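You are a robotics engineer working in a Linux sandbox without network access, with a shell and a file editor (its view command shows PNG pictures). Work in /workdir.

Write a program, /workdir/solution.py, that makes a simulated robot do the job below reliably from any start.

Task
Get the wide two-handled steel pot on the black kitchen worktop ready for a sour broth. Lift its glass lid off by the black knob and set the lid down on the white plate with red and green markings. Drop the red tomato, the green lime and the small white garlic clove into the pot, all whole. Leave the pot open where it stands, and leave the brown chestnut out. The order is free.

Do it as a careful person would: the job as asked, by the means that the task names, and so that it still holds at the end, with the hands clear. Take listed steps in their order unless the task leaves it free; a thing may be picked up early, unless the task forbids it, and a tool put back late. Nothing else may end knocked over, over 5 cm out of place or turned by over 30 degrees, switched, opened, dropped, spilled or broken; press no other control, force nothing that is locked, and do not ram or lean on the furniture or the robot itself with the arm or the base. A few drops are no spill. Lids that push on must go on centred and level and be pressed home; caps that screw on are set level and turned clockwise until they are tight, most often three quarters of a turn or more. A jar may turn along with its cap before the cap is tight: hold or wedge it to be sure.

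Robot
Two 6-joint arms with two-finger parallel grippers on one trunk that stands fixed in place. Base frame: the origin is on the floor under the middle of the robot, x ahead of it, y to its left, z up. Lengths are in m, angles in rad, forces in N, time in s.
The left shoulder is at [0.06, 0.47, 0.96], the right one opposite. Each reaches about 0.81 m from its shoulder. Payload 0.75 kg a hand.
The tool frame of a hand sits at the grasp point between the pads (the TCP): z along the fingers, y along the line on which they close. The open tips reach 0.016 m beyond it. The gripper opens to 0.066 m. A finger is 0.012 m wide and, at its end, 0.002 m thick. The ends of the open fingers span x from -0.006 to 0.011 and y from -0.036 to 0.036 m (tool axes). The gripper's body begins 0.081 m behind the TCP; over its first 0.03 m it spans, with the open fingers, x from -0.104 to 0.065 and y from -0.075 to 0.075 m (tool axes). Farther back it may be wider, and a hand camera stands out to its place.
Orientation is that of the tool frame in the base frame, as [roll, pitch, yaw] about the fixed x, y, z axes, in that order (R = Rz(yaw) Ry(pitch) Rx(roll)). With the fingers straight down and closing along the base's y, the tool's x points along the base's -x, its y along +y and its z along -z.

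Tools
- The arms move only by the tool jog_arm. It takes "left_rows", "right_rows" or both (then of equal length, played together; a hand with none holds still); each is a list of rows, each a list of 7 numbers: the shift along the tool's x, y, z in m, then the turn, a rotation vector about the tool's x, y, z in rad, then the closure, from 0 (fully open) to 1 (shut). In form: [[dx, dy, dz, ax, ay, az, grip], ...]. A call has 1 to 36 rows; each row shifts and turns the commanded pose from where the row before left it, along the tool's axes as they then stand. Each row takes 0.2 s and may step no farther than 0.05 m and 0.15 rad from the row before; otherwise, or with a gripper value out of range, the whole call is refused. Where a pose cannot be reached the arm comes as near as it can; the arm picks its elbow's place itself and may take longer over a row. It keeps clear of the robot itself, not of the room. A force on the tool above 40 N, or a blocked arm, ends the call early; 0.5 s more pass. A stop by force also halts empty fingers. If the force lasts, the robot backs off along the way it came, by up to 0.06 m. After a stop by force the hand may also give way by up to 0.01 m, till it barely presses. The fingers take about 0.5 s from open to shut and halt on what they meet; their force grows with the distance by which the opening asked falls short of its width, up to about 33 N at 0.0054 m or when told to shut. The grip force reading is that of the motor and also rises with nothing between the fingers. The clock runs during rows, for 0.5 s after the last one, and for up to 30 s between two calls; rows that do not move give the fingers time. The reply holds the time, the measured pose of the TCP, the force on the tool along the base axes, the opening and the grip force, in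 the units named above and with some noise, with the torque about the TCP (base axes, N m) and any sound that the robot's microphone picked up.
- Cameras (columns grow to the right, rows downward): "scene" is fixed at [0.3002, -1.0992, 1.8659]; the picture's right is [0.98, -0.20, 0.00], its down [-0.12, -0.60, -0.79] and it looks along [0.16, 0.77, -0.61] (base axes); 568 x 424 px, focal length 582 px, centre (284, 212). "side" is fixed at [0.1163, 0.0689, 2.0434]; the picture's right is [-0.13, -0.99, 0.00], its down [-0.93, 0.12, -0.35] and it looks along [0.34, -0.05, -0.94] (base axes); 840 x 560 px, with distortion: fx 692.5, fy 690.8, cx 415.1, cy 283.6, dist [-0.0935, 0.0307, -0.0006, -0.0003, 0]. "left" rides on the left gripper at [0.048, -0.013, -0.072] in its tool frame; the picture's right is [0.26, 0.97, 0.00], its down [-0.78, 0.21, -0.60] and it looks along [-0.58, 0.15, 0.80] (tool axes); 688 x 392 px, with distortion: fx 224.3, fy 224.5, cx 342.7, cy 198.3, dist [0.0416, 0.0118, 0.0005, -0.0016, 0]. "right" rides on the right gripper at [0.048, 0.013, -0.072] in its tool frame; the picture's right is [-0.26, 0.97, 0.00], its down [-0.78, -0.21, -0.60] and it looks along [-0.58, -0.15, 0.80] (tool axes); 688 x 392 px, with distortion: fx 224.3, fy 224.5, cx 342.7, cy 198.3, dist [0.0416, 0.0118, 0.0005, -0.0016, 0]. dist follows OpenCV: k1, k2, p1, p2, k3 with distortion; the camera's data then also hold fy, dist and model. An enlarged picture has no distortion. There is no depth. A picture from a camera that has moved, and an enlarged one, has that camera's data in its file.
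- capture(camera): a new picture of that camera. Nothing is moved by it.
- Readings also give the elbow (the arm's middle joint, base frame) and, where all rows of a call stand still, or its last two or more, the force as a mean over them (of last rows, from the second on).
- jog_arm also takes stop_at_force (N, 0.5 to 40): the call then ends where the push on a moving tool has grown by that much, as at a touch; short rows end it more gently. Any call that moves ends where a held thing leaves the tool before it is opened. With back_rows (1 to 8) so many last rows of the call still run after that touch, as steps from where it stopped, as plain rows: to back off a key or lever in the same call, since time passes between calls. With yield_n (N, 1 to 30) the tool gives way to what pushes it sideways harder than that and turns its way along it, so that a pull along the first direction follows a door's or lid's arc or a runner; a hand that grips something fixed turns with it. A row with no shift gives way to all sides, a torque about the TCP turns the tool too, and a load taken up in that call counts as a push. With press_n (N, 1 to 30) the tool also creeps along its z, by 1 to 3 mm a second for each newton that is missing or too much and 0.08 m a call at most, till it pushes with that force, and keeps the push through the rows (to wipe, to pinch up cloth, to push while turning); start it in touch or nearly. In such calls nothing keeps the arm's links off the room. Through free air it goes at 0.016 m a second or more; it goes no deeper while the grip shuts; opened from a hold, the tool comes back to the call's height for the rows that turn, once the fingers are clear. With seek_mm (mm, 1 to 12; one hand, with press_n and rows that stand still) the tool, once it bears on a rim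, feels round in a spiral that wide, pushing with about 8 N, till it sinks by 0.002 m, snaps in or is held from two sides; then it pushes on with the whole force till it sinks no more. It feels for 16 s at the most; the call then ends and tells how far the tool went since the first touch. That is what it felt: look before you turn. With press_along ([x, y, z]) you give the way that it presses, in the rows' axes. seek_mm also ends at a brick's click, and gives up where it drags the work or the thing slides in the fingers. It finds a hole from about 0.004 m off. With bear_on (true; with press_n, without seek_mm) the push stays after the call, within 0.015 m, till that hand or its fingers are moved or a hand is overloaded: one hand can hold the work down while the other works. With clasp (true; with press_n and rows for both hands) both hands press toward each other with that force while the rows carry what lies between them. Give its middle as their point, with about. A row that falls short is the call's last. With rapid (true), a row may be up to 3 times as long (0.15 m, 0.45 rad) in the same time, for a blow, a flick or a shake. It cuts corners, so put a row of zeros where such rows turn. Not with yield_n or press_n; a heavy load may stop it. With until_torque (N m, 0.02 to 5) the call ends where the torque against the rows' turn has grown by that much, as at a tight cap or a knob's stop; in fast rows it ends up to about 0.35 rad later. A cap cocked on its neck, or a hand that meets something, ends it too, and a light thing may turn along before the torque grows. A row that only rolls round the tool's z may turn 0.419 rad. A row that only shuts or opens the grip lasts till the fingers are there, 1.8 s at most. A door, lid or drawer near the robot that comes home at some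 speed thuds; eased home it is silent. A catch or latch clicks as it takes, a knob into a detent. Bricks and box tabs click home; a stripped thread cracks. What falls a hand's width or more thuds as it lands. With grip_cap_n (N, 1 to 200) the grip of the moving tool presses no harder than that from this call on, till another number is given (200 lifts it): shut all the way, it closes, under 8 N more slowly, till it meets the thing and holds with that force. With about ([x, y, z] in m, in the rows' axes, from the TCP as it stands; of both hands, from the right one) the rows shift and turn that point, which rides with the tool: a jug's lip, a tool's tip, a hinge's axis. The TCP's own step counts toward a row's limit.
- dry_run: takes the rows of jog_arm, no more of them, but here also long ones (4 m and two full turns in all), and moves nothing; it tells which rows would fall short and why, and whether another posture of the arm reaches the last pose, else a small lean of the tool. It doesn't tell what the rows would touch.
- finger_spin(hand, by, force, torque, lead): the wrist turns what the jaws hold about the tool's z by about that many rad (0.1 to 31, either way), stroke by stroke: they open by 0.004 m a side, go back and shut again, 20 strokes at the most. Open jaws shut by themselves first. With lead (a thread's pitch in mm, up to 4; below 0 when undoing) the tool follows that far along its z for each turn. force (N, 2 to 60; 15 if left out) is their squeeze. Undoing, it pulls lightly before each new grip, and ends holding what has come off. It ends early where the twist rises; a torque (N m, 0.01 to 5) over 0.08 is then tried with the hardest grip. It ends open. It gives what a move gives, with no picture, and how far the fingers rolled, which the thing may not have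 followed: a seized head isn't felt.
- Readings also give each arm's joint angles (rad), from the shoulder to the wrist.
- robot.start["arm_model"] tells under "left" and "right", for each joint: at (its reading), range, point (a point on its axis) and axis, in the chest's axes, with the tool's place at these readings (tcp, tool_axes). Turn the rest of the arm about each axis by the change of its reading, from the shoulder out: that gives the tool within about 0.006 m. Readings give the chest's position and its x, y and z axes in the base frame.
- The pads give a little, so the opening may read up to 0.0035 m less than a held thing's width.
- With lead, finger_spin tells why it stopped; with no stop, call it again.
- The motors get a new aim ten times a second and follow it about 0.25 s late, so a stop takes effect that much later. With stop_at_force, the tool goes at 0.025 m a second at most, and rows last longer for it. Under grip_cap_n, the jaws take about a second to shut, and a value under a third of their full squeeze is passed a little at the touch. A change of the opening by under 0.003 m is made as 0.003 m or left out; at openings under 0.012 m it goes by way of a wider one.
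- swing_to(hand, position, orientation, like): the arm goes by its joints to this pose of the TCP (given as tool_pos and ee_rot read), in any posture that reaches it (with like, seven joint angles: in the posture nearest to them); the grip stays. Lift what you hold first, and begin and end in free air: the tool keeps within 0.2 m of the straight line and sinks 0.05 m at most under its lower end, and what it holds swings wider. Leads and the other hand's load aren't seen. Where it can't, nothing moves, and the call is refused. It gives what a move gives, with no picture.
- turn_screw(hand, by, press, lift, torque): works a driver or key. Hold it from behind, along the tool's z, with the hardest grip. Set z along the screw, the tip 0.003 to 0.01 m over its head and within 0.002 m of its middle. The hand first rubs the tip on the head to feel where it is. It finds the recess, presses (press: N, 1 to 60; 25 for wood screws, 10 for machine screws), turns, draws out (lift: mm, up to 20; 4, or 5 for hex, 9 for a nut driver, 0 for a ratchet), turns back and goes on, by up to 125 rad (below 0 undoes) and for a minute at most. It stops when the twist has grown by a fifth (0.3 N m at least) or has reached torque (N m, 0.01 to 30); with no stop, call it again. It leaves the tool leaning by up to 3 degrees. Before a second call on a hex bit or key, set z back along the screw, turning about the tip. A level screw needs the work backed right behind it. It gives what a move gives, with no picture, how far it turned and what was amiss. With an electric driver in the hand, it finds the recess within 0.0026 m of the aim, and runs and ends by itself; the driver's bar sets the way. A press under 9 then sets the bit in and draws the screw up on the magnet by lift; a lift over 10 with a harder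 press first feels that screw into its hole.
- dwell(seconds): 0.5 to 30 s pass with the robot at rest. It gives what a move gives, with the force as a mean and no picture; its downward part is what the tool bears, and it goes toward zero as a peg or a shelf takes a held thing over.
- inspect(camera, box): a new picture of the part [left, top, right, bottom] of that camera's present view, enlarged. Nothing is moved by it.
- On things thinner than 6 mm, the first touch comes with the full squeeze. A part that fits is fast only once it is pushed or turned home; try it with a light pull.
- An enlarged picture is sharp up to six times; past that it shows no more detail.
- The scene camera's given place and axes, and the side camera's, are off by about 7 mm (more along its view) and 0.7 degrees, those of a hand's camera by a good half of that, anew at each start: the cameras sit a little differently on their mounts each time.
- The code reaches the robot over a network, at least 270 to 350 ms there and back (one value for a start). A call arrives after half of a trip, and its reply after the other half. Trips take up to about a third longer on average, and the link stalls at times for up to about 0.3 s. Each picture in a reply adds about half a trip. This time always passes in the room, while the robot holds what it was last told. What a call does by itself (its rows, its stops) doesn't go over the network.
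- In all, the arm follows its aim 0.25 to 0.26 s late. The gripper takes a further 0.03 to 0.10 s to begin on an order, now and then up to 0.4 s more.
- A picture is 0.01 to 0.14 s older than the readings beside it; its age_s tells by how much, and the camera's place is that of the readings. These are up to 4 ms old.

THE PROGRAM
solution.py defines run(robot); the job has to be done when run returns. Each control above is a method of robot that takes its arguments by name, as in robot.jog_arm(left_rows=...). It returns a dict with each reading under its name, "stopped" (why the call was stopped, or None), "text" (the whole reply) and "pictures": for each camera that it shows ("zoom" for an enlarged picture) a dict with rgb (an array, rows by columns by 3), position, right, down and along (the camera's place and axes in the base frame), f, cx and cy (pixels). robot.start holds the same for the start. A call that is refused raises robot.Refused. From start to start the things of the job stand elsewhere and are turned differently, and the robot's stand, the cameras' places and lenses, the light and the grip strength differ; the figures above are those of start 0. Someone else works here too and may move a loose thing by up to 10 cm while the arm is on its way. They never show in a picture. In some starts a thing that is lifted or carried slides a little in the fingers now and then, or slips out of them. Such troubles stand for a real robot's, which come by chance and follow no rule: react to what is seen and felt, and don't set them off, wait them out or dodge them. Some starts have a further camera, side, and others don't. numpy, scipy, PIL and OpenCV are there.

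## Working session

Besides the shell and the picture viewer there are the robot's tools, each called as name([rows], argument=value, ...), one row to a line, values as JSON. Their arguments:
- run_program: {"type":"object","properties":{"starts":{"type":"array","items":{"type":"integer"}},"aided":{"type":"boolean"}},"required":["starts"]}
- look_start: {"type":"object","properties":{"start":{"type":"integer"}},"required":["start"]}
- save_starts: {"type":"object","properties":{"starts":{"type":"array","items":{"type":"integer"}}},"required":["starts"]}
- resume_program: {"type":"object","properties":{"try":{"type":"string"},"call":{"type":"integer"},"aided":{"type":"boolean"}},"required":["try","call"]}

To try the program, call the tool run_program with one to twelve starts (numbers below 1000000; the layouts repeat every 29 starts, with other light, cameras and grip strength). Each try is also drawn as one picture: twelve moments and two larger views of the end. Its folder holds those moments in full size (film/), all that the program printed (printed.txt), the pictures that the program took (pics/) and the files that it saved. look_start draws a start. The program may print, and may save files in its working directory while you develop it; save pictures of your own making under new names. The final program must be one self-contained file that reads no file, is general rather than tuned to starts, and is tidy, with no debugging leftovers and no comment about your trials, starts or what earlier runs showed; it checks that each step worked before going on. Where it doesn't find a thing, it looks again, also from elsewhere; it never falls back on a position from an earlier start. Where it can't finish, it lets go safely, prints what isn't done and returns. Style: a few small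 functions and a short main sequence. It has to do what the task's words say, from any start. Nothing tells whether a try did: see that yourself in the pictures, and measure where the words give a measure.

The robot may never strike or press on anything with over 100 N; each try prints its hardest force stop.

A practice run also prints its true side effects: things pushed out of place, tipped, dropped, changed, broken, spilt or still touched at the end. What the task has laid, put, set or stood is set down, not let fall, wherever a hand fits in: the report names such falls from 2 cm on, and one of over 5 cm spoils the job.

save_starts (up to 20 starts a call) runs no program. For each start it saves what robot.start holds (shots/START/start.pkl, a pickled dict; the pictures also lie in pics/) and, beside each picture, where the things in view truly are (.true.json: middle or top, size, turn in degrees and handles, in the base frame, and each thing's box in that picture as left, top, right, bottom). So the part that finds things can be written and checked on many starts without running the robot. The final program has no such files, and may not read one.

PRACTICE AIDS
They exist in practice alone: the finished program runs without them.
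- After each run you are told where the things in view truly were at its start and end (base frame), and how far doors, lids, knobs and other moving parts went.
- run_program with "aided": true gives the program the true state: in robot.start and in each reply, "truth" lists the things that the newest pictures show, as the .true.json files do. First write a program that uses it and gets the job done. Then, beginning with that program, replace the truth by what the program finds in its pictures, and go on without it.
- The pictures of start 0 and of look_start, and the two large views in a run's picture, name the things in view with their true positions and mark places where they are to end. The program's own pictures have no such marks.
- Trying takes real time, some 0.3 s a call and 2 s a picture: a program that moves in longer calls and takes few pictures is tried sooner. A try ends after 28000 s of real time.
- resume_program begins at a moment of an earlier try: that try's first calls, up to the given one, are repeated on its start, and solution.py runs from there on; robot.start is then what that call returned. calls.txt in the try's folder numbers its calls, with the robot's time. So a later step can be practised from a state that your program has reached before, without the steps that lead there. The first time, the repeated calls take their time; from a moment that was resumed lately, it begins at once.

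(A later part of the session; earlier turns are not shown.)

```bash
cd /workdir; ls; ls dev runs; cat runs/008_start3/notes.txt | head -80
```

```text
dev
pics
runs
shots
solution.py
start0
dev:
build.sh
common.py
grid.py
h_lid.py
head.py
job_aided.py
job_id.py
mont.py
p0_head.py
p1_motion.py
p2_view.py
p3_plan.py
p4_map.py
p5_job.py
rec.py
runs.py
t22.py
t_cal.py
t_ch.py
t_crop.py
t_f2.py
t_finger.py
t_hand.py
t_l.py
t_plan.py
t_shape.py
t_var.py
t_vis.py

runs:
003_start0
004_start2
005_start0
005_start18
006_start18
006_start5
008_start3
[1]   move l travel [0.38, 0.47, 1.17] err [-6.0, 0.4, 8.1] bend 1.82 sag [1.7, -8.0, 4.5] w 0.0660
[2] camera shift [4.0, 3.6, -1.8]
[3]   move r travel [0.38, -0.47, 1.17] err [-7.3, 0.1, 9.1] bend 1.82 sag [0.2, -11.6, 2.9] w 0.0660
[4] camera shift [4.4, 2.7, -1.4]
[6]   see lid True ([0.589, -0.189, 1.052], 0.66, [4.4, -4.7, 0.0]) 
[10]   see plate True ([0.631, -0.436, 0.942], 0.61, [4.5, -3.7, 0.0]) 
[10]   see chestnut True ([0.692, -0.502, 0.929], 0.77, '') 
[10]   see tomato True ([0.581, 0.032, 0.943], 0.52, [2.8, 0.1, 0.0]) 
[10]   see lime True ([0.565, 0.158, 0.943], 0.52, [4.9, -8.0, 0.0]) 
[10]   see garlic True ([0.583, 0.429, 0.927], 0.58, [0.8, 1.3, 0.0]) 
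[11]   move r travel [0.459, -0.251, 1.145] err [4.8, 3.0, -8.8] bend 1.66 sag [4.9, 14.4, -2.4] w 0.0660
[14]   move r data [0.504, -0.227, 1.113] err [0.5, 0.0, -1.7] bend 1.59 sag [4.2, 18.0, -3.6] w 0.0660
[16]   move r data [0.549, -0.203, 1.081] err [-0.3, -1.2, -0.6] bend 1.48 sag [0.5, 15.4, 3.0] w 0.0660
[18]   move r data [0.564, -0.195, 1.07] err [0.2, 0.5, -0.4] bend 1.42 sag [3.1, 17.0, 2.0] w 0.0660
[20]   move r data [0.48, -0.24, 1.059] err [0.8, -1.3, 4.9] bend 1.82 sag [1.0, 10.2, -1.2] w 0.0660
[22]   move r data [0.533, -0.211, 1.059] err [0.3, 0.7, -5.0] bend 1.59 sag [1.8, 19.4, -3.9] w 0.0660
[24]   move r data [0.555, -0.2, 1.059] err [-1.2, 0.4, -0.5] bend 1.50 sag [2.3, 17.2, 0.8] w 0.0660
[26]   move r data [0.504, -0.227, 1.113] err [-2.3, 2.0, 3.9] bend 1.59 sag [6.6, 9.9, 0.5] w 0.0660
[27]   move r travel [0.38, -0.47, 1.17] err [-4.5, 1.2, 3.9] bend 1.83 sag [2.3, -12.6, 10.2] w 0.0660
[28]   move l travel [0.398, 0.436, 1.17] err [4.0, -0.7, -5.9] bend 1.39 sag [0.9, 10.6, 3.4] w 0.0660
[30]   move l travel [0.407, 0.233, 1.17] err [-0.7, -1.1, -1.3] bend 1.12 sag [-8.3, 14.9, 0.5] w 0.0660
[32]   move l travel [0.358, 0.094, 1.17] err [-0.4, -1.6, -1.0] bend 0.83 sag [-8.2, 22.0, -7.4] w 0.0660
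[34]   move l travel [0.38, 0.47, 1.17] err [-5.5, -1.5, 7.2] bend 1.83 sag [-14.9, -7.6, 1.3] w 0.0660
[35]   move r travel [0.398, -0.436, 1.17] err [4.7, -3.5, -5.9] bend 1.39 sag [0.4, 5.7, 9.9] w 0.0660
[37]   move r travel [0.407, -0.233, 1.17] err [-1.2, 2.4, -3.3] bend 1.12 sag [5.4, 11.9, 10.6] w 0.0660
[39]   move r travel [0.358, -0.094, 1.17] err [2.7, 1.5, -0.8] bend 0.82 sag [3.9, 22.6, -1.6] w 0.0660
[41]   move r travel [0.38, -0.47, 1.17] err [-6.7, 2.6, 8.6] bend 1.83 sag [9.1, -11.0, 5.6] w 0.0660
```

```bash
cd /workdir/dev; cat build.sh p0_head.py p2_view.py p1_motion.py
```

```text
#!/bin/bash
cd /workdir/dev; cat p0_head.py p2_view.py p1_motion.py p3_plan.py p4_map.py p5_job.py "$@" > ../solution.py; python -c "import ast;ast.parse(open('../solution.py').read())"; wc -l ../solution.py
"""Lay the pot's lid on the plate, then drop the tomato, the lime and the garlic into the pot."""
import itertools
from collections import namedtuple

import cv2
import numpy as np
from scipy.spatial.transform import Rotation

UP, LEVEL = np.array([0.0, 0.0, 1.0]), np.array([1.0, 1.0, 0.0])
norm = np.linalg.norm

# The worktop and the sizes of the things, in metres.
TOP, FRONT = 0.92, 0.48
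POT_RADIUS, POT_RIM = 0.095, TOP + 0.085
HANDLE_END, HANDLE_HALF, HANDLE_Z = 0.136, 0.033, TOP + 0.070
LID_RADIUS, KNOB_RADIUS = 0.097, 0.022
KNOB_ON_POT, KNOB_ON_PLATE = TOP + 0.132, TOP + 0.069
PLATE_RADIUS, PLATE_RIM = 0.1025, TOP + 0.022
RADIUS = {"tomato": 0.029, "lime": 0.029, "garlic": 0.009, "chestnut": 0.014}
HEIGHT = {"tomato": TOP + 0.023, "lime": TOP + 0.023, "garlic": TOP + 0.007, "chestnut": TOP + 0.009,
          "pot": POT_RIM, "plate": PLATE_RIM, "lid": KNOB_ON_POT}
FOODS = ("tomato", "lime", "garlic")
CARRY, CLEAR = POT_RIM + 0.055, TOP + 0.20   # heights for a hand with a food and for an empty hand

# Where a thing is (the middle of a food or of the knob, the centre of a rim), its turn, and how well it was seen.
Thing = namedtuple("Thing", "place axes score", defaults=(np.eye(3), 0.0))


def turn(axes, angles):
    return Rotation.from_euler(axes, angles).as_matrix()


def unit(vectors):
    return vectors / norm(vectors, axis=-1, keepdims=True)


def lattice(*spans, step):
    """Points that fill a box, given by its (from, to) along each axis."""
    lines = [np.linspace(a, b, int(np.ceil((b - a) / step - 1e-6)) + 1) for a, b in spans]
    return np.stack(np.meshgrid(*lines), -1).reshape(-1, len(spans))


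# ---------------------------------------------------------------- seeing

def lathe(*profile, stretch=1.0):
    """Points on a round body, from the (radius, height) pairs of its profile in mm."""
    a = np.linspace(0, 2 * np.pi, 40, endpoint=False)
    return np.vstack([np.c_[stretch * r * np.cos(a), r * np.sin(a), 0 * a + z] for r, z in profile]) / 1000


def mostly(steps, axis):
    return np.maximum(steps, 0).mean(axis)


OVAL = [(np.cos(a), np.sin(a)) for a in np.linspace(-1.4, 1.4, 9)]
CAP, CLOVE = lathe((7, -9), (22, -4), (20, 5)), lathe((4, -7), (9, -2), (8, 5), (2, 15))
# The convex parts of each thing: the shade in which a part stands out, the width of its edge,
# and whether the contrast counts along most of its outline, all round, or by how it varies.
PARTS = {
    "tomato": [(lathe((12, -23), (22, -17), (29, -1), (25.5, 14), (8, 22)), "red", 0, mostly)],
    "lime": [(lathe(*np.multiply(OVAL, (23.5, 23)), stretch=1.23), "green", 0, mostly)],
    "garlic": [(CLOVE, "white", 0, mostly), (CLOVE, "white", 0.008, np.min)],
    "clove": [(CLOVE, "light", 0, mostly)],
    "chestnut": [(lathe(*np.multiply(OVAL, (13, 9))), "brown", 0.007, np.mean)],
    "plate": [(lathe((102, 0)), "light", 0.005, mostly), (lathe((62, -8)), "tint", 0.02, np.std)],
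    "lid": [(CAP, "dark", 0.006, np.mean), (lathe((95, -47)), "light", 0.007, mostly)],
    "knob": [(CAP, "dark", 0, mostly), (lathe((7, -26), (7, -9)), "dark", 0, mostly)],
    "handles": [(lattice((-0.136, 0.136), (-0.033, 0.033), (-0.015, -0.015), step=0.3), "light", 0.003, mostly)],
    "pot": [(lathe((96, 0)), "light", 0.003, mostly), (lathe((88, 0)), "dark", 0.003, mostly)],
}
TURNS = {"lime": turn("z", np.radians(range(0, 180, 15))), "handles": turn("z", np.radians(range(0, 180, 5))),
         "knob": turn("xy", lattice((-0.1, 0.1), (-0.1, 0.1), step=0.025))}


class View:
    """A picture with its camera; shift corrects the camera's given place."""

    def __init__(self, picture, shift=0.0):
        self.origin = np.array(picture["position"]) + shift
        self.axes = np.array([picture["right"], picture["down"], picture["along"]])
        self.focal = np.array([picture["f"], picture.get("fy", picture["f"])])
        self.centre = np.array([picture["cx"], picture["cy"]])
        self.dist = picture.get("dist", np.zeros(5))
        r, g, b = cv2.split(cv2.GaussianBlur(picture["rgb"].astype(np.float32), (0, 0), 0.7))
        least, most = (np.log(pick([r, g, b], axis=0) + 15) for pick in (np.min, np.max))
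        shades = {"red": (r - np.maximum(g, b)) / 80, "green": (g - (r + b) / 2) / 40, "tint": (r - g) / 20,
                  "light": least, "dark": -most}
        # Each shade as it is measured inside and outside of an outline.
        self.shades = {name: (image, image) for name, image in shades.items()}
        self.shades.update(white=(least, most), brown=(np.minimum(r - g, 2 * g + 10 - r) / 20, abs(r - g) / 20))

    def pixels(self, points):
        x, y, z = np.moveaxis((points - self.origin) @ self.axes.T, -1, 0)
        x, y = np.clip([x, y] / np.maximum(z, 1e-3), -3, 3)
        (k1, k2, p1, p2, _), r2 = self.dist, x * x + y * y
        gain = 1 + k1 * r2 + k2 * r2 * r2 + 2 * (p1 * y + p2 * x)
        return np.stack([x * gain + p2 * r2, y * gain + p1 * r2], -1) * self.focal + self.centre

    def outline(self, body, place, count=36):
        """Points spread along the outline of a convex body at that place, and the way out at each."""
        flat = unit(place + body - self.origin) @ np.linalg.svd([place - self.origin])[2][1:].T
        hull = cv2.convexHull((1000 * flat).astype(np.float32), returnPoints=False).ravel()
        hull = np.r_[hull, hull[0]]
        run = np.r_[0, np.cumsum(norm(np.diff(flat[hull], axis=0), axis=1))]
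        points = np.array([np.interp(np.arange(count) * run[-1] / count, run, c) for c in body[hull].T]).T
        out = unit(np.cross(np.roll(points, -1, 0) - np.roll(points, 1, 0), place + points - self.origin))
        return points, out * np.sign(np.sum(out * (points - points.mean(0))))

    def steps(self, shade, points, out, places, edge):
        """For each place and point, how much more of the shade lies inside than outside, from -1 to 1."""
        edge = max(edge, 1.2 * norm(places.mean(0) - self.origin) / self.focal[0])
        inner, outer = (cv2.remap(image, self.pixels(places[:, None] + points + s * out).astype(np.float32),
                                  None, cv2.INTER_LINEAR, borderValue=np.nan)
                        for image, s in zip(self.shades[shade], (-edge, edge)))
        step = np.nan_to_num(inner - outer)
        return step / (abs(step) + 0.5)

    def match(self, name, places, axes, blur):
        """The one of the places at which the thing's outline fits the picture best."""
        scores = [pool(self.steps(shade, *self.outline(body @ axes.T, places.mean(0)), places, max(blur, edge)), 1)
                  for body, shade, edge, pool in PARTS[name]]
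        score = (np.mean(scores, axis=0) + np.min(scores, axis=0)) / 2
        return Thing(places[score.argmax()], axes, score.max())

    def fit(self, name, place, span, step):
        """The thing's best fit within span (x, y, z) of that place, found in ever finer steps."""
        span = np.array(span)
        while step > 0.0004:
            places = place + lattice(*zip(-span, span), step=step)
            turns = TURNS[name] if name in TURNS and len(places) < 400 else [np.eye(3)]
            thing = surest(self.match(name, places, axes, 0.8 * step) for axes in turns)
            place, span, step = thing.place, np.minimum(span, 1.5 * step), step / 2
        return thing


def surest(things):
    return max(things, key=lambda thing: thing.score, default=None)


def camera_shift(picture, pose):
    """How far a hand camera truly sits from its given place, in the tool's axes, judged by the open fingers."""
    view, (place, axes), shift = View(picture), pose, np.zeros(3)
    edges = np.array([[(-8.6, 33, -24), (-1.4, 33, 16)], [(-1.4, 33, 16), (8.2, 33, 16)], [(8.2, 35, 16), (14.6, 44.7, -12)]])
    edges = np.vstack([edges, edges * [1, -1, 1]]) / 1000 @ axes.T + place
    points = np.vstack([np.linspace(a, b, 12) for a, b in edges])
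    out = unit(np.cross(np.repeat(edges[:, 1] - edges[:, 0], 12, axis=0), points - view.origin))
    for span, step in ((0.014, 0.001), (0.0015, 0.0003)):
        shifts = shift + lattice(*[(-span, span)] * 3, step=step)
        steps = view.steps("dark", points - place, out, place - shifts @ axes.T, 0.0007)
        shift = shifts[abs(steps).mean(1).argmax()]
    return shift


# ---------------------------------------------------------------- the arms

# How far the soft joints come to rest from their command: by the arm's weight, and by friction either way.
SAG = np.array([0.0, 0.019, 0.004, 0.0, 0.0, 0.0])
FRICTION = np.array([0.003, 0.020, 0.010, 0.006, 0.006, 0.005])


class Trouble(Exception):
    """A step did not go as planned."""


class Arm:
    """One arm: its kinematics, its latest readings and its moves. A pose is (place, axes)."""

    def __init__(self, robot, side):
        self.robot, self.side, self.grip, self.holds = robot, side, 0.0, None
        model = robot.start["arm_model"][side]
        chain = np.array([model["point"][1], model["point"][3], model["point"][5], model["tcp"]])
        self.shoulder = chain[0] + robot.start["chest position"]
        self.upper, self.fore, self.hand = norm(np.diff(chain, axis=0), axis=1)
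        self.read(robot.start)
        self.aim, self.sag, self.way, self.camera_shift = self.pose, SAG, np.zeros(6), np.zeros(3)

    def read(self, reply):
        self.pose = (np.array(reply[self.side + "_tool_pos"]), turn("xyz", reply[self.side + "_ee_rot"]))
        self.width, self.stopped = reply[self.side + "_gripper_width"], reply["stopped"]

    def picture(self):
        return self.robot.capture(camera=self.side)["pictures"][self.side]

    def view(self):
        return View(self.picture(), self.pose[1] @ self.camera_shift)

    def axes_for(self, place, tilt, swing=0.0, roll=0.0):
        """Tool axes with the fingers tilted from straight down, away from the shoulder."""
        x, y, _ = place - self.shoulder
        return turn("ZYZ", [np.arctan2(y, x) + swing, np.pi - tilt, roll])

    def joints(self, pose):
        """Bearing, upper arm's lean, elbow's bend and the three wrist angles of a pose."""
        place, axes = pose
        x, y, z = wrist = place - self.hand * axes[:, 2] - self.shoulder
        cos = (wrist @ wrist - self.upper ** 2 - self.fore ** 2) / (2 * self.upper * self.fore)
        bend = np.arccos(np.clip(cos, -1, 1))
        lean = np.arctan2(np.hypot(x, y), z) - np.arctan2(self.fore * np.sin(bend), self.upper + self.fore * np.cos(bend))
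        m = turn("ZY", [np.arctan2(y, x), lean + bend]).T @ axes
        return np.array([np.arctan2(y, x), lean, bend, np.arctan2(m[1, 2], m[0, 2]),
                         np.arccos(np.clip(m[2, 2], -1, 1)), np.arctan2(m[2, 1], -m[2, 0])])

    def pose_at(self, q):
        fore = turn("ZY", [q[0], q[1] + q[2]])
        axes = fore @ turn("ZYZ", q[3:])
        elbow = self.shoulder + self.upper * turn("ZY", q[:2])[:, 2]
        return elbow + self.fore * fore[:, 2] + self.hand * axes[:, 2], axes

    def reaches(self, pose):
        """Within the joints' ranges, with neither the elbow nor the wrist straight."""
        _, lean, bend, twist, pitch, spin = self.joints(pose)
        return lean < 1.38 and 0.3 < bend < 2.6 and 0.2 < pitch < 2.1 and abs(twist) < 2.3 and abs(spin) < 2.6

    def at_height(self, pose, z):
        """The pose moved to that height, and drawn toward the shoulder where the arm would be stretched."""
        place, axes = pose[0] * LEVEL + z * UP, pose[1]
        while self.joints((place, axes))[2] < 0.5:
            place = place + 0.002 * unit((self.shoulder - place) * LEVEL)
        return place, axes

    def path(self, pose, step):
        """Joint angles along the way to the pose, which is straight unless the hand has to turn."""
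        start, goal = self.joints(self.pose), self.joints(pose)
        count = int(max(norm(pose[0] - self.pose[0]) / step, abs(goal - start).max() / 0.09)) + 2
        if not np.allclose(pose[1], self.pose[1], atol=0.08):
            return np.linspace(start, goal, count)
        return [start] + [self.joints((place, pose[1])) for place in np.linspace(self.pose[0], pose[0], count)[1:]]

    def rows(self, path):
        """The rows that take the arm along the path, leading each joint by as much as it lags."""
        rows = []
        for before, q in zip(path, path[1:]):
            self.way = np.where(abs(q - before) > 0.001, np.sign(q - before), self.way)
            (place, axes), self.aim = self.aim, self.pose_at(q - self.sag + FRICTION * self.way)
            spin = Rotation.from_matrix(axes.T @ self.aim[1]).as_rotvec()
            parts = int(max(norm(self.aim[0] - place) / 0.048, norm(spin) / 0.14)) + 1
            for part in range(parts):
                turned = axes @ Rotation.from_rotvec(spin * part / parts).as_matrix()
                rows.append([*((self.aim[0] - place) @ turned / parts).tolist(), *(spin / parts).tolist(), self.grip])
        return rows

    def jog(self, rows, **options):
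        for first in range(0, len(rows), 36):
            self.read(self.robot.jog_arm(**{self.side + "_rows": rows[first:first + 36]}, **options))
            if self.stopped:
                break

    def move(self, pose, step=0.03):
        """Go to the pose. Friction alone can stop a stretched arm, so a stop gets two more, slower tries."""
        for _ in range(3):
            self.jog(self.rows(self.path(pose, step)))
            q = self.joints(self.pose)
            if self.stopped:
                self.way, step = np.array([0, 1, 0, 0, 0, 0]), min(step, 0.015)
            else:
                self.sag = SAG + np.clip(q - self.joints(self.aim) + FRICTION * self.way - SAG, -0.05, 0.05)
            self.aim = self.pose_at(q - self.sag + FRICTION * self.way)
            if self.holds and self.width < 0.008:
                raise Trouble(f"the {self.holds} slipped out of the fingers")
            if not self.stopped:
                return
        raise Trouble(f"the {self.side} arm was stopped: {self.stopped}")

    def settle(self, pose, step=0.015, within=0.002):
        """Go to the pose and make up for what is still missing."""
        for _ in range(3):
            self.move(pose, step)
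            if norm(self.pose[0] - pose[0]) < within:
                break

    def travel(self, pose, z):
        """Go to the pose by way of that height."""
        if self.pose[0][2] < z - 0.01:
            self.move(self.at_height(self.pose, z), 0.02)
        if pose[0][2] < z - 0.01:
            self.move(self.at_height(pose, z))
        self.move(pose, 0.03)

    def stand(self, inward=0.0, reach=0.32, tilt=0.9):
        """Go to a place high over the worktop's front edge, turned inward by that angle."""
        place = self.shoulder + turn("z", -np.sign(self.shoulder[1]) * inward) @ [reach, 0, 0.21]
        if norm(place - self.pose[0]) > 0.04 or not np.allclose(self.axes_for(place, tilt), self.pose[1], atol=0.2):
            self.travel((place, self.axes_for(place, tilt)), CLEAR)

    def set_grip(self, closure, **options):
        self.grip = closure
        self.jog([[0, 0, 0, 0, 0, 0, closure]] * 4, **options)
```

```bash
cd /workdir/dev; cat p3_plan.py p4_map.py p5_job.py
```

```text
# ---------------------------------------------------------------- room for the hand

def both_sides(x, y, z):
    points = lattice(x, y, z, step=0.016)
    return np.vstack([points, points * [1, -1, 1]])


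FINGERTIPS = both_sides((-0.002, 0.008), (0.033, 0.038), (-0.004, 0.016))
HAND = np.vstack([both_sides((-0.012, 0.016), (0.033, 0.048), (-0.030, -0.022)),       # fingers
                  both_sides((-0.024, 0.024), (0.033, 0.058), (-0.066, -0.045)),
                  both_sides((-0.022, 0.022), (0.008, 0.075), (-0.100, -0.068)),       # rail
                  both_sides((0.043, 0.061), (0.008, 0.024), (-0.088, -0.070)),        # camera
                  both_sides((-0.115, -0.070), (0.008, 0.022), (-0.125, -0.094)),      # bracket
                  both_sides((-0.036, 0.036), (0.012, 0.036), (-0.200, -0.110))[::3]])  # wrist
PADS = np.array([0.003, 0.0, 0.0])


def outside(*overhangs):
    """Distance to a block, from how far a point lies beyond each of its pairs of faces."""
    overhangs = np.array(overhangs)
    return norm(np.maximum(overhangs, 0), axis=0) + np.minimum(overhangs.max(axis=0), 0)


def gaps(points, things):
    """How far each point is from the nearest of the things."""
    z, found = points[:, 2], [np.full(len(points), 0.2)]
    for name, thing in things.items():
        x, y, height = ((points - thing.place) @ thing.axes).T
        radius = np.hypot(x, y)
        if name == "pot":
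            found.append(outside(abs(radius - POT_RADIUS + 0.002) - 0.002, z - POT_RIM))
            found.append(outside(POT_RADIUS - abs(x), abs(x) - HANDLE_END, abs(y) - HANDLE_HALF, abs(z - HANDLE_Z) - 0.006))
        elif name == "lid":
            found.append(outside(radius - LID_RADIUS, height + 0.024 + 0.02 * (radius / LID_RADIUS) ** 2))
            found.append(outside(radius - KNOB_RADIUS, height - 0.006))
        elif name == "plate":
            found.append(outside(radius - PLATE_RADIUS, z - PLATE_RIM))
        else:
            found.append(np.hypot(radius, height) - RADIUS[name])
    return np.min(found, axis=0)


def room(poses, things):
    """The least gap between the hand and the things or the worktop, over those poses."""
    body, tips = (np.vstack([place + points @ axes.T for place, axes in poses]) for points in (HAND, FINGERTIPS))
    return min(gaps(np.vstack([body, tips]), things).min(), body[:, 2].min() - TOP)


def without(things, name):
    return {other: thing for other, thing in things.items() if other != name}


def backed(pose, distance):
    return pose[0] - distance * pose[1][:, 2], pose[1]


def shifted(pose, shift):
    return pose[0] + shift, pose[1]


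def grasps(arm, name, things):
    """Ways to hold a thing where it is, as (cost, pose); plain ones cost least."""
    thing = things[name]
    if name == "lid":
        for tilt, swing in itertools.product(np.radians(range(58, 70, 2)), np.radians(range(-40, 41, 10))):
            axes = arm.axes_for(thing.place, tilt, swing)
            if arm.reaches((things["plate"].place * LEVEL + KNOB_ON_PLATE * UP, axes)):
                yield 2 * tilt + abs(swing), (thing.place - axes @ PADS, axes)
        return
    for tilt, swing, roll in itertools.product(np.radians([25, 32, 39, 45, 50, 55, 60, 63]),
                                               np.radians(range(-60, 61, 12)), np.radians(range(-60, 61, 15))):
        axes = arm.axes_for(thing.place, tilt, swing, roll)
        slant, pose = abs(axes[2, 1]), (thing.place - axes @ PADS, axes)
        cost = 1.5 * abs(tilt - 0.58) + 0.5 * abs(swing) + 0.4 * abs(roll) + 2 * slant
        cost += 0.9 * (name == "lime") * (axes[:, 1] @ thing.axes[:, 0]) ** 2
        too_low = (TOP + 0.002 - pose[0][2] - (FINGERTIPS @ axes[2]).min()) / -axes[2, 2]
        if slant < (0.05 if name == "garlic" else 0.3):
            yield cost, backed(pose, max(too_low, 0.0))
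            yield cost + 0.6, backed(pose, max(too_low, 0.01))


def way_in(arm, pose):
    """The poses that the hand passes on its way to a grasp and up from it."""
    way = [backed(pose, d) for d in (0, 0.03, 0.06, 0.1)]
    return way + [arm.at_height(p, p[0][2] + rise) for p in (way[0], way[-1]) for rise in (0.03, 0.07)]


def plan_grasp(arm, name, things):
    """The best way for this arm to take a thing, as (cost, pose); the pose is None if there is none."""
    best = np.inf, None
    for cost, pose in sorted(grasps(arm, name, things), key=lambda grasp: grasp[0]):
        if cost < best[0] and arm.reaches(pose) and arm.reaches(backed(pose, 0.1)):
            gap = room(way_in(arm, pose), without(things, name))
            cost += 2.5 * max(0, 0.65 - arm.joints(pose)[2]) + 150 * max(0, 0.022 - gap)
            if gap > 0.002 and cost < best[0]:
                best = cost, pose
    return best


def plan_drop(arm, name, things):
    """The pose that holds a food lowest in the pot with room to spare, or None if it is out of reach."""
    pot, best = things["pot"].place * LEVEL, (np.inf, None)
    inward, widest = unit(arm.shoulder * LEVEL - pot), min(0.05, POT_RADIUS - RADIUS[name] - 0.024)
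    for z, shift, tilt in itertools.product(POT_RIM + np.arange(-0.03, 0.051, 0.01), np.linspace(-0.015, widest, 7),
                                            np.radians([15, 25, 35, 45, 55, 62, 68, 74])):
        place = pot + shift * inward + z * UP
        pose = place, arm.axes_for(place, tilt)
        cost = z + 0.3 * abs(shift) + 0.005 * tilt + 0.1 * max(0, 0.6 - arm.joints(pose)[2])
        if cost < best[0] and arm.reaches(pose):
            way = [pose, arm.at_height(pose, (z + CARRY) / 2), arm.at_height(pose, CARRY)]
            if room(way, without(things, name)) > 0.018:
                best = cost, pose
    return best[1]


def plan_relay(arm, other, name, things, grasp):
    """The pose in which to set a food down so that the other arm can take it on, or None."""
    held, best = things[name], (np.inf, None)
    for x, y in lattice((FRONT + 0.05, FRONT + 0.11), (0.14, 0.26), step=0.03) + [0, things["pot"].place[1]]:
        spot = np.array([x, y, held.place[2]])
        bearings = [np.arctan2(*(place - arm.shoulder)[1::-1]) for place in (spot, held.place)]
        swung = turn("z", bearings[0] - bearings[1])
        pose = spot + swung @ (grasp[0] - held.place), swung @ grasp[1]
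        if arm.reaches(pose):
            gap = room(way_in(arm, pose), without(things, name))
            cost = plan_grasp(other, name, things | {name: Thing(spot, swung @ held.axes)})[0] if gap > 0.005 else np.inf
            cost += 150 * max(0, 0.022 - gap) + 2.5 * max(0, 0.65 - arm.joints(pose)[2]) - 4 * x
            if cost < best[0]:
                best = cost, pose
    return best[1]


# ---------------------------------------------------------------- keeping track of the things

# The least score that counts as seeing a thing, and the step of the first search for it.
SURE = {"lid": 0.33, "plate": 0.37, "pot": 0.25, "tomato": 0.33, "lime": 0.35, "garlic": 0.5, "chestnut": 0.6}
STEP = {"lid": 0.005, "plate": 0.008, "pot": 0.004, "tomato": 0.008, "lime": 0.008, "garlic": 0.004, "chestnut": 0.006}


def apart(a, b):
    return norm((a - b) * LEVEL)


class Worktop:
    """The things as they were last seen, and the cameras that watch them."""

    def __init__(self, robot, arms):
        self.robot, self.arms = robot, arms
        self.shifts = {camera: np.zeros(3) for camera in ("side", "scene") if camera in robot.start["pictures"]}
        self.things, self.in_pot, self.empty_spots = {}, set(), []

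    def views(self):
        return [View(self.robot.capture(camera=camera)["pictures"][camera], shift) for camera, shift in self.shifts.items()]

    def from_pot(self, place):
        return apart(place, self.things["pot"].place) if "pot" in self.things else np.inf

    def sight(self, name, views, z):
        """The thing at that height, near where it was last seen or else anywhere on the worktop."""
        tiles = [(0.635, y) for y in np.arange(-0.525, 0.6, 0.15)]
        if name in self.things:
            tiles = self.things[name].place[:2] + np.array([(0, 0), (0, -0.1), (0, 0.1)])
        found = [view.fit(name, np.array([x, y, z]), (0.155, 0.075, 0), STEP[name]) for view in views for x, y in tiles]
        return surest(thing for thing in found if thing.score > SURE[name] and self.possible(name, thing.place))

    def possible(self, name, place):
        return (FRONT - 0.03 < place[0] < 0.79 and abs(place[1]) < 0.6
                and self.from_pot(place) >= {"plate": 0.17, "chestnut": 0.13}.get(name, 0.0)
                and all(apart(place, spot) > 0.04 for other, spot in self.empty_spots if other == name))

    def update(self, name, views):
        """Look for a thing in the views; False if they don't show it."""
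        thing = self.sight(name, views, HEIGHT[name])
        if thing and name == "lid" and 0.12 < self.from_pot(thing.place) < np.inf:
            thing = self.sight(name, views, KNOB_ON_PLATE)
        elif thing and name in ("lid", "pot") and self.from_pot(thing.place) > 0.01:
            rim = thing.place * LEVEL + POT_RIM * UP
            self.things["pot"] = surest(view.fit("handles", rim, (0, 0, 0), 0.003) for view in views)
        if thing and name in FOODS and self.from_pot(thing.place) < POT_RADIUS + 0.7 * RADIUS[name]:
            self.in_pot.add(name)
            self.things.pop(name, None)
        elif thing and name != "pot":
            self.things[name] = thing
        return thing is not None

    def survey(self, *names):
        """Look for those things with the fixed cameras; gives the ones that they show."""
        views = self.views()
        return [name for name in names if self.update(name, views)]

    def find(self, name):
        """Look for a thing anew: with the fixed cameras, then with each hand's camera from several places."""
        self.things.pop(name, None)
        if self.survey(name):
            return True
        for arm in self.arms if name in FOODS else self.arms[::-1]:
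            for inward, reach in ((0.1, 0.34), (0.6, 0.42), (0.9, 0.48)):
                arm.stand(inward, reach, 0.45)
                if self.update(name, [arm.view()]):
                    arm.stand()
                    return True
            arm.stand()
        return False

    def align_cameras(self):
        """Make the fixed cameras agree on where the lid is."""
        knob = self.things["lid"].place
        for camera, view in zip(self.shifts, self.views()):
            lid = view.fit("lid", knob, (0.05, 0.05, 0), STEP["lid"])
            if lid.score > SURE["lid"]:
                self.shifts[camera] = self.shifts[camera] + knob - lid.place

    def correct(self, name, place):
        """Take over a hand's close sighting. That of the lid also takes out the fixed cameras' error."""
        error = (place - self.things[name].place) * LEVEL
        for other in self.things if name == "lid" else [name]:
            self.things[other] = self.things[other]._replace(place=self.things[other].place + error)
        if name == "lid":
            self.shifts = {camera: shift + error for camera, shift in self.shifts.items()}


# ---------------------------------------------------------------- the job

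def look(arm, name, place, span):
    """Where the hand's own camera sees the thing, which should be within span of that place."""
    shape = {"garlic": "clove", "lid": "knob"}.get(name, name)
    thing = arm.view().fit(shape, place, (span, span, min(span, 0.03)), min(STEP[name], span / 4))
    if thing.score < CLOSE[name]:
        raise Trouble(f"the {name} is not where it was seen")
    return thing.place


CLOSE = {"lid": 0.2, "tomato": 0.33, "lime": 0.35, "garlic": 0.45}
GRIP = {"lid": (30, 0.034, 0.047), "tomato": (10, 0.040, 0.063), "lime": (10, 0.038, 0.063), "garlic": (10, 0.010, 0.025)}


def hover(top, arm, name):
    """Bring the hand before a thing, anew if anything has been moved; gives the grasp and the thing's place."""
    for _ in range(3):
        grasp, planned = plan_grasp(arm, name, top.things)[1], top.things[name].place
        if grasp is None:
            raise Trouble(f"there is no room to take the {name}")
        arm.travel(backed(grasp, 0.11), CLEAR)
        top.survey(*top.things)
        seen = look(arm, name, top.things[name].place, 0.05)
        free = room(way_in(arm, grasp), without(top.things, name)) > 0.002
        if free and apart(seen, planned) < 0.025:
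            return shifted(grasp, seen - planned), seen
        top.correct(name, seen)
    raise Trouble(f"the {name} does not stay in place")


def pick(top, arm, name):
    """Close in on a thing by sight and grip it; gives the pose of the grasp."""
    grasp, place = hover(top, arm, name)
    for distance in (0.05, 0.025):
        arm.move(backed(grasp, distance), 0.015)
        seen = look(arm, name, place, 0.016)
        grasp, place = shifted(grasp, seen - place), seen
    top.correct(name, place)
    arm.settle(grasp, 0.008)
    force, least, most = GRIP[name]
    arm.set_grip(1.0, grip_cap_n=force)
    if not least < arm.width < most:
        raise Trouble(f"the fingers missed the {name}")
    arm.holds = name
    return grasp


def let_go(arm):
    arm.holds = None
    arm.set_grip(0.0)


def set_down(arm, pose):
    """Lower what the hand holds until it rests, let go, and draw back."""
    arm.settle(shifted(pose, 0.02 * UP), within=0.003)
    for depth in (0.006, 0.012):
        arm.move(shifted(pose, -depth * UP), 0.004)
        if arm.pose[0][2] > pose[0][2] - depth + 0.003:
            break
    let_go(arm)
    arm.move(backed(pose, 0.07), 0.012)


def lid_on_plate(top):
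    lid, plate = top.things.get("lid"), top.things.get("plate")
    return bool(lid and plate and apart(lid.place, plate.place) < 0.025)


def move_lid(top, arm):
    """Lift the lid by its knob and set it down on the middle of the plate."""
    if "plate" not in top.things and not top.find("plate"):
        raise Trouble("the plate is not to be seen")
    grasp = pick(top, arm, "lid")
    knob = top.things.pop("lid").place
    height = grasp[0][2] + 0.04 if knob[2] > POT_RIM or top.from_pot(knob) < 0.2 else grasp[0][2] + 0.03
    arm.settle(arm.at_height(grasp, height), 0.01, 0.005)
    for _ in range(3):
        plate = top.things["plate"].place
        pose = shifted(grasp, plate * LEVEL + KNOB_ON_PLATE * UP - knob)
        arm.move(arm.at_height(pose, height), 0.015)
        top.survey("plate")
        if apart(plate, top.things["plate"].place) < 0.015:
            break
    set_down(arm, pose)


def choose(top, names):
    """The food to take next and the arm for it; near the pot first, to clear the way for the others."""
    plans = [(plan_grasp(arm, name, top.things)[0] + 8 * top.from_pot(top.things[name].place)
              + 1.5 * (plan_drop(arm, name, top.things) is None), name, arm) for name in names for arm in top.arms]
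    return min(plans, key=lambda plan: plan[0])[1:]


def move_food(top, arm, name):
    """Drop a food into the pot or, if this arm can't reach the pot, set it down for the other arm."""
    grasp = pick(top, arm, name)
    food = top.things[name]
    if plan_drop(arm, name, top.things) is None:
        other = next(each for each in top.arms if each is not arm)
        pose = plan_relay(arm, other, name, top.things, grasp) or grasp
        del top.things[name]
        arm.travel(shifted(pose, 0.03 * UP), TOP + 0.1)
        set_down(arm, pose)
        top.things[name] = food._replace(place=food.place + (pose[0] - grasp[0]) * LEVEL)
        return
    del top.things[name]
    for _ in range(3):
        pot, pose = top.things["pot"].place, plan_drop(arm, name, top.things)
        if pose is None:
            raise Trouble("the pot is out of reach")
        arm.travel(arm.at_height(pose, CARRY), CARRY)
        top.survey("pot")
        if apart(pot, top.things["pot"].place) < 0.015:
            break
    arm.settle(pose, within=0.005)
    let_go(arm)
    top.in_pot.add(name)


def attempt(step, top, arm, *args):
    """Try a step, and whatever comes of it, end with the hand empty and out of the way."""
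    try:
        step(top, arm, *args)
    except Trouble as trouble:
        print("Trouble:", trouble)
        let_go(arm)
    arm.stand()


def lay_lid(top, arm):
    for _ in range(5):
        if lid_on_plate(top):
            break
        attempt(move_lid, top, arm)
        top.survey("plate")
        if not top.find("lid"):
            break


def fill_pot(top):
    tries = dict.fromkeys(FOODS, 0)
    while True:
        top.survey("pot", "chestnut", *FOODS)
        for name in FOODS:
            if name not in top.things and name not in top.in_pot and tries[name] < 5 and not top.find(name):
                tries[name] = 5
        names = [name for name in FOODS if name in top.things and tries[name] < 5]
        if not names:
            return
        name, arm = choose(top, names)
        tries[name] += 1
        attempt(move_food, top, arm, name)


def run(robot):
    arms = Arm(robot, "left"), Arm(robot, "right")
    top = Worktop(robot, arms)
    for arm in arms:
        arm.stand()
        arm.camera_shift = camera_shift(arm.picture(), arm.pose)
    if top.find("lid"):
        top.align_cameras()
        top.survey("plate", "chestnut", *FOODS)
        lay_lid(top, arms[1])
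    if "lid" in top.things and top.from_pot(top.things["lid"].place) > 0.15:
        fill_pot(top)
    if not lid_on_plate(top):
        print("Not done: the lid is not on the plate.")
    for name in FOODS:
        if name in top.things or name not in top.in_pot:
            print(f"Not done: the {name} is not in the pot.")
```

```bash
cd /workdir/dev; cat rec.py h_lid.py common.py runs.py mont.py t_crop.py
```

```text
import pickle, traceback, sys
NAMES = dict(tomato='tomato', lime='lime', garlic='garlic clove', pot='steel pot', plate='breakfast plate', lid='steel pot lid', chestnut='chestnut')
class Rec:
    def __init__(s, robot, drop_side=False):
        s._r, s.start, s.Refused, s.n, s.log, s.tag, s.truth = robot, robot.start, robot.Refused, 0, [], None, {}
        if drop_side:
            s.start = dict(robot.start); s.start['pictures'] = {k: v for k, v in robot.start['pictures'].items() if k != 'side'}
        s.notes = open('notes.txt', 'w')
        s._keep('start', {}, robot.start)
    def note(s, *a):
        print('[%d]' % s.n, *a, file=s.notes, flush=True)
    def _keep(s, name, k, r):
        for t in r.get('truth', []) or []: s.truth[t['name']] = t
        e = {a: b for a, b in r.items() if a not in ('pictures',)}
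        e['pictures'] = {c: {a: b for a, b in p.items() if a != 'rgb'} for c, p in r.get('pictures', {}).items()}
        f, stack = sys._getframe(2), []
        while f: stack.append(f.f_code.co_name); f = f.f_back
        e.update(n=s.n, call=name, args={a: b for a, b in k.items() if 'rows' not in a}, tag=s.tag, stack=stack[:7])
        s.log.append(e)
        if r.get('stopped'): print('[call %d stopped: %s]' % (s.n, r['stopped'][:90])); s.note('STOP', r['stopped'])
        extra = [l for l in r['text'].split('\n') if not l.startswith(('left_', 'right_', 'time_s', 'chest', 'taken')) and 'joints allow' not in l and 'of its own' not in l and 'stops so far' not in l]
        if extra: s.note('says:', ' | '.join(extra))
    def __getattr__(s, name):
        def call(**k):
            r = getattr(s._r, name)(**k); s.n += 1; s._keep(name, k, r); return r
        return call

def mm(v): return (1000 * np.asarray(v)).round(1).tolist()
def true_place(R, name):
    t = R.truth.get(NAMES[name])
    if t is None: return None
    return np.array(t['centre']) * LEVEL + (t['centre'][2] + {'lid': 0.024, 'tomato': -0.001, 'garlic': -0.004, 'pot': 0.043, 'plate': 0.011}.get(name, 0)) * UP

def instrument(R):
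    g = globals()
    move, update, fit, grip = Arm.move, Worktop.update, View.fit, Arm.set_grip
    def move2(self, pose, *a, **k):
        try: move(self, pose, *a, **k)
        finally: R.note('  move', self.side[0], sys._getframe(1).f_code.co_name, pose[0].round(3).tolist(), 'err', mm(self.pose[0] - pose[0]), 'bend %.2f' % self.joints(self.pose)[2], 'sag', mm(self.sag[:3]), 'w %.4f' % self.width)
    def update2(self, name, views):
        r = update(self, name, views); t = self.things.get(name); p = true_place(R, name)
        R.note('  see', name, r, '' if t is None else (t.place.round(3).tolist(), round(float(t.score), 2), '' if p is None else mm(t.place - p)), 'in pot' if name in self.in_pot else '')
        return r
    def fit2(self, name, *a, **k):
        t = fit(self, name, *a, **k)
        if sys._getframe(1).f_code.co_name in ('look', 'look_lid'):
            p = true_place(R, {'clove': 'garlic', 'knob': 'lid', 'dome': 'lid'}.get(name, name))
            R.note('LOOK', name, t.place.round(3).tolist(), 'score %.2f' % t.score, 'range %.3f' % norm(t.place - self.origin), 'from guess', mm(t.place - a[0]), '' if p is None else ('from truth', mm(t.place - p)))
        return t
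    def grip2(self, c, **k):
        grip(self, c, **k); R.note('GRIP', self.side, c, 'w %.4f' % self.width, self.pose[0].round(3).tolist())
    Arm.move, Worktop.update, View.fit, Arm.set_grip = move2, update2, fit2, grip2
    shift = g['camera_shift']
    def shift2(*a):
        s = shift(*a); R.note('camera shift', mm(s)); return s
    g['camera_shift'] = shift2
    look0 = g['look']
    def look2(arm, name, place, *a, **k):
        R.tag = (arm.side, name, place.copy(), arm.camera_shift.copy(), arm.pose)
        try: return look0(arm, name, place, *a, **k)
        finally: R.tag = None
    g['look'] = look2

real_run = run
def run(robot):
    R = Rec(robot, drop_side=DROP_SIDE(robot)); instrument(R); hook(R)
    try: real_run(R)
    except Exception: print(traceback.format_exc())
    print('calls', R.n, 'pictures', sum(len(e['pictures']) for e in R.log), 'time', [e['time_s'] for e in R.log if 'time_s' in e][-1], 'side' if 'side' in R.start['pictures'] else 'no side')
    pickle.dump(R.log, open('log.pkl', 'wb'))
def DROP_SIDE(robot): return False
def hook(R): pass

def hook(R):
    g = globals()
    def data(top, arm):
        grasp = plan_grasp(arm, 'lid', top.things)[1]; P = true_place(R, 'lid'); grasp = shifted(grasp, P - top.things['lid'].place)
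        level = -unit(grasp[1][:, 2] * LEVEL)
        def snap(label):
            R.tag = ('right', label, P, arm.camera_shift.copy(), arm.pose); arm.picture(); R.tag = None
        arm.travel(backed(grasp, 0.17), CLEAR); snap('axis 0.17'); R.capture(camera='side')
        P = true_place(R, 'lid')
        if norm(P - grasp[0]) > 0.01: print('lid moved', P - grasp[0]); return
        for d in (0.11, 0.05, 0.03):
            arm.move(backed(grasp, d), 0.015); snap('axis %.2f' % d)
        for d in (0.12, 0.06, 0.035):
            arm.move(shifted(grasp, d * level + 0.004 * UP), 0.02); snap('level %.3f' % d)
        arm.move(backed(grasp, 0.11)); arm.stand()
        for a in top.arms:
            for inward, reach in ((0.1, 0.34), (0.6, 0.42), (0.9, 0.48)):
                a.stand(inward, reach, 0.45); R.tag = (a.side, 'vantage', None, a.camera_shift.copy(), a.pose); a.picture(); R.tag = None
            a.stand()
    g['lay_lid'] = data
import pickle, json, glob, os, numpy as np
def load(s):
    d=pickle.load(open(f'/workdir/shots/{s}/start.pkl','rb'))
    T={}
    for f in glob.glob(f'/workdir/shots/{s}/pics/*.true.json'):
        for t in json.load(open(f))['things']: T.setdefault(t['name'],t)
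    return d,T
def starts():
    return sorted(int(x) for x in os.listdir('/workdir/shots'))
import pickle, cv2, numpy as np, glob, os
from mont import mont
def log(run):
    L=pickle.load(open(f'/workdir/runs/{run}/log.pkl','rb'))
    files=[f for f in sorted(glob.glob(f'/workdir/runs/{run}/pics/*.png')) if not os.path.basename(f).startswith('000')]
    caps=[e for e in L[1:] if e['pictures']]
    if len(files)!=len(caps): print('picture count differs',run,len(files),len(caps))
    for e,f in zip(caps,files): e['file']=f
    return L
def pic(run,e,cam=None):
    cam=cam or list(e['pictures'])[0]
    f=e['file'] if e['n'] else f'/workdir/runs/{run}/pics/000_{cam}.png'
    c=dict(e['pictures'][cam]); c['rgb']=cv2.imread(f)[:,:,::-1].copy(); return c
from common import *
import cv2, sys
def mont(ims, cols, w):
    out=[]
    h=int(w*max(im.shape[0]/im.shape[1] for _,im in ims))
    for lab,im in ims:
        s=min(w/im.shape[1],h/im.shape[0])
        r=cv2.resize(im,None,fx=s,fy=s,interpolation=cv2.INTER_AREA if s<1 else cv2.INTER_CUBIC)
        c=np.zeros((h,w,3),np.uint8); c[:r.shape[0],:r.shape[1]]=r[:h,:w]
        cv2.putText(c,str(lab),(4,h-8),0,0.55,(0,255,255),2)
        out.append(c)
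    while len(out)%cols: out.append(np.zeros_like(out[0]))
    return np.vstack([np.hstack(out[i:i+cols]) for i in range(0,len(out),cols)])
if __name__=='__main__':
    cam=sys.argv[1]; ss=eval(sys.argv[2])
    m=mont([(s,load(s)[0]['pictures'][cam]['rgb']) for s in ss],int(sys.argv[3]),int(sys.argv[4]))
    cv2.imwrite('/tmp/m_%s.png'%cam,m[:,:,::-1])
from t_vis import *
from mont import mont
def crop(v,rgb,P,half,n=300):
    c=v.pixels(P); r=half*v.focal[0]/((P-v.origin)@v.axes[2]); k=n/(2*r)
    M=np.array([[k,0,n/2-k*c[0]],[0,k,n/2-k*c[1]]])
    return cv2.warpAffine(rgb,M,(n,n),flags=cv2.INTER_CUBIC),M
def draw(im,M,v,n,t,col=(0,255,0)):
    for body,*_ in PARTS[n]:
        p,_=v.outline(body@t.axes.T,t.place)
        for x in v.pixels(t.place+p)@M[:,:2].T+M[:,2]: cv2.circle(im,(int(round(x[0])),int(round(x[1]))),1,col,-1)
if __name__=='__main__':
  ims=[]
  for a in sys.argv[1:]:
    n,cam,ss=a.split(':')
    for s in map(int,ss.split(',')):
        d,T=load(s); v=View(d['pictures'][cam]); P=np.array(T[NAMES[n]]['centre']); P[2]=HEIGHT.get(n,KNOB_ON_POT)
        t=v.fit(n,P,(0.03,0.03,0),STEP[n]); im,M=crop(v,d['pictures'][cam]['rgb'],P-[0,0,0.04*(n=='lid')],0.16 if n in('lid','plate') else 0.06,380); draw(im,M,v,n,t); ims.append(('%s %d %.2f'%(cam,s,t.score),im))
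  cv2.imwrite('/tmp/a.png',mont(ims,5,380)[:,:,::-1])
```

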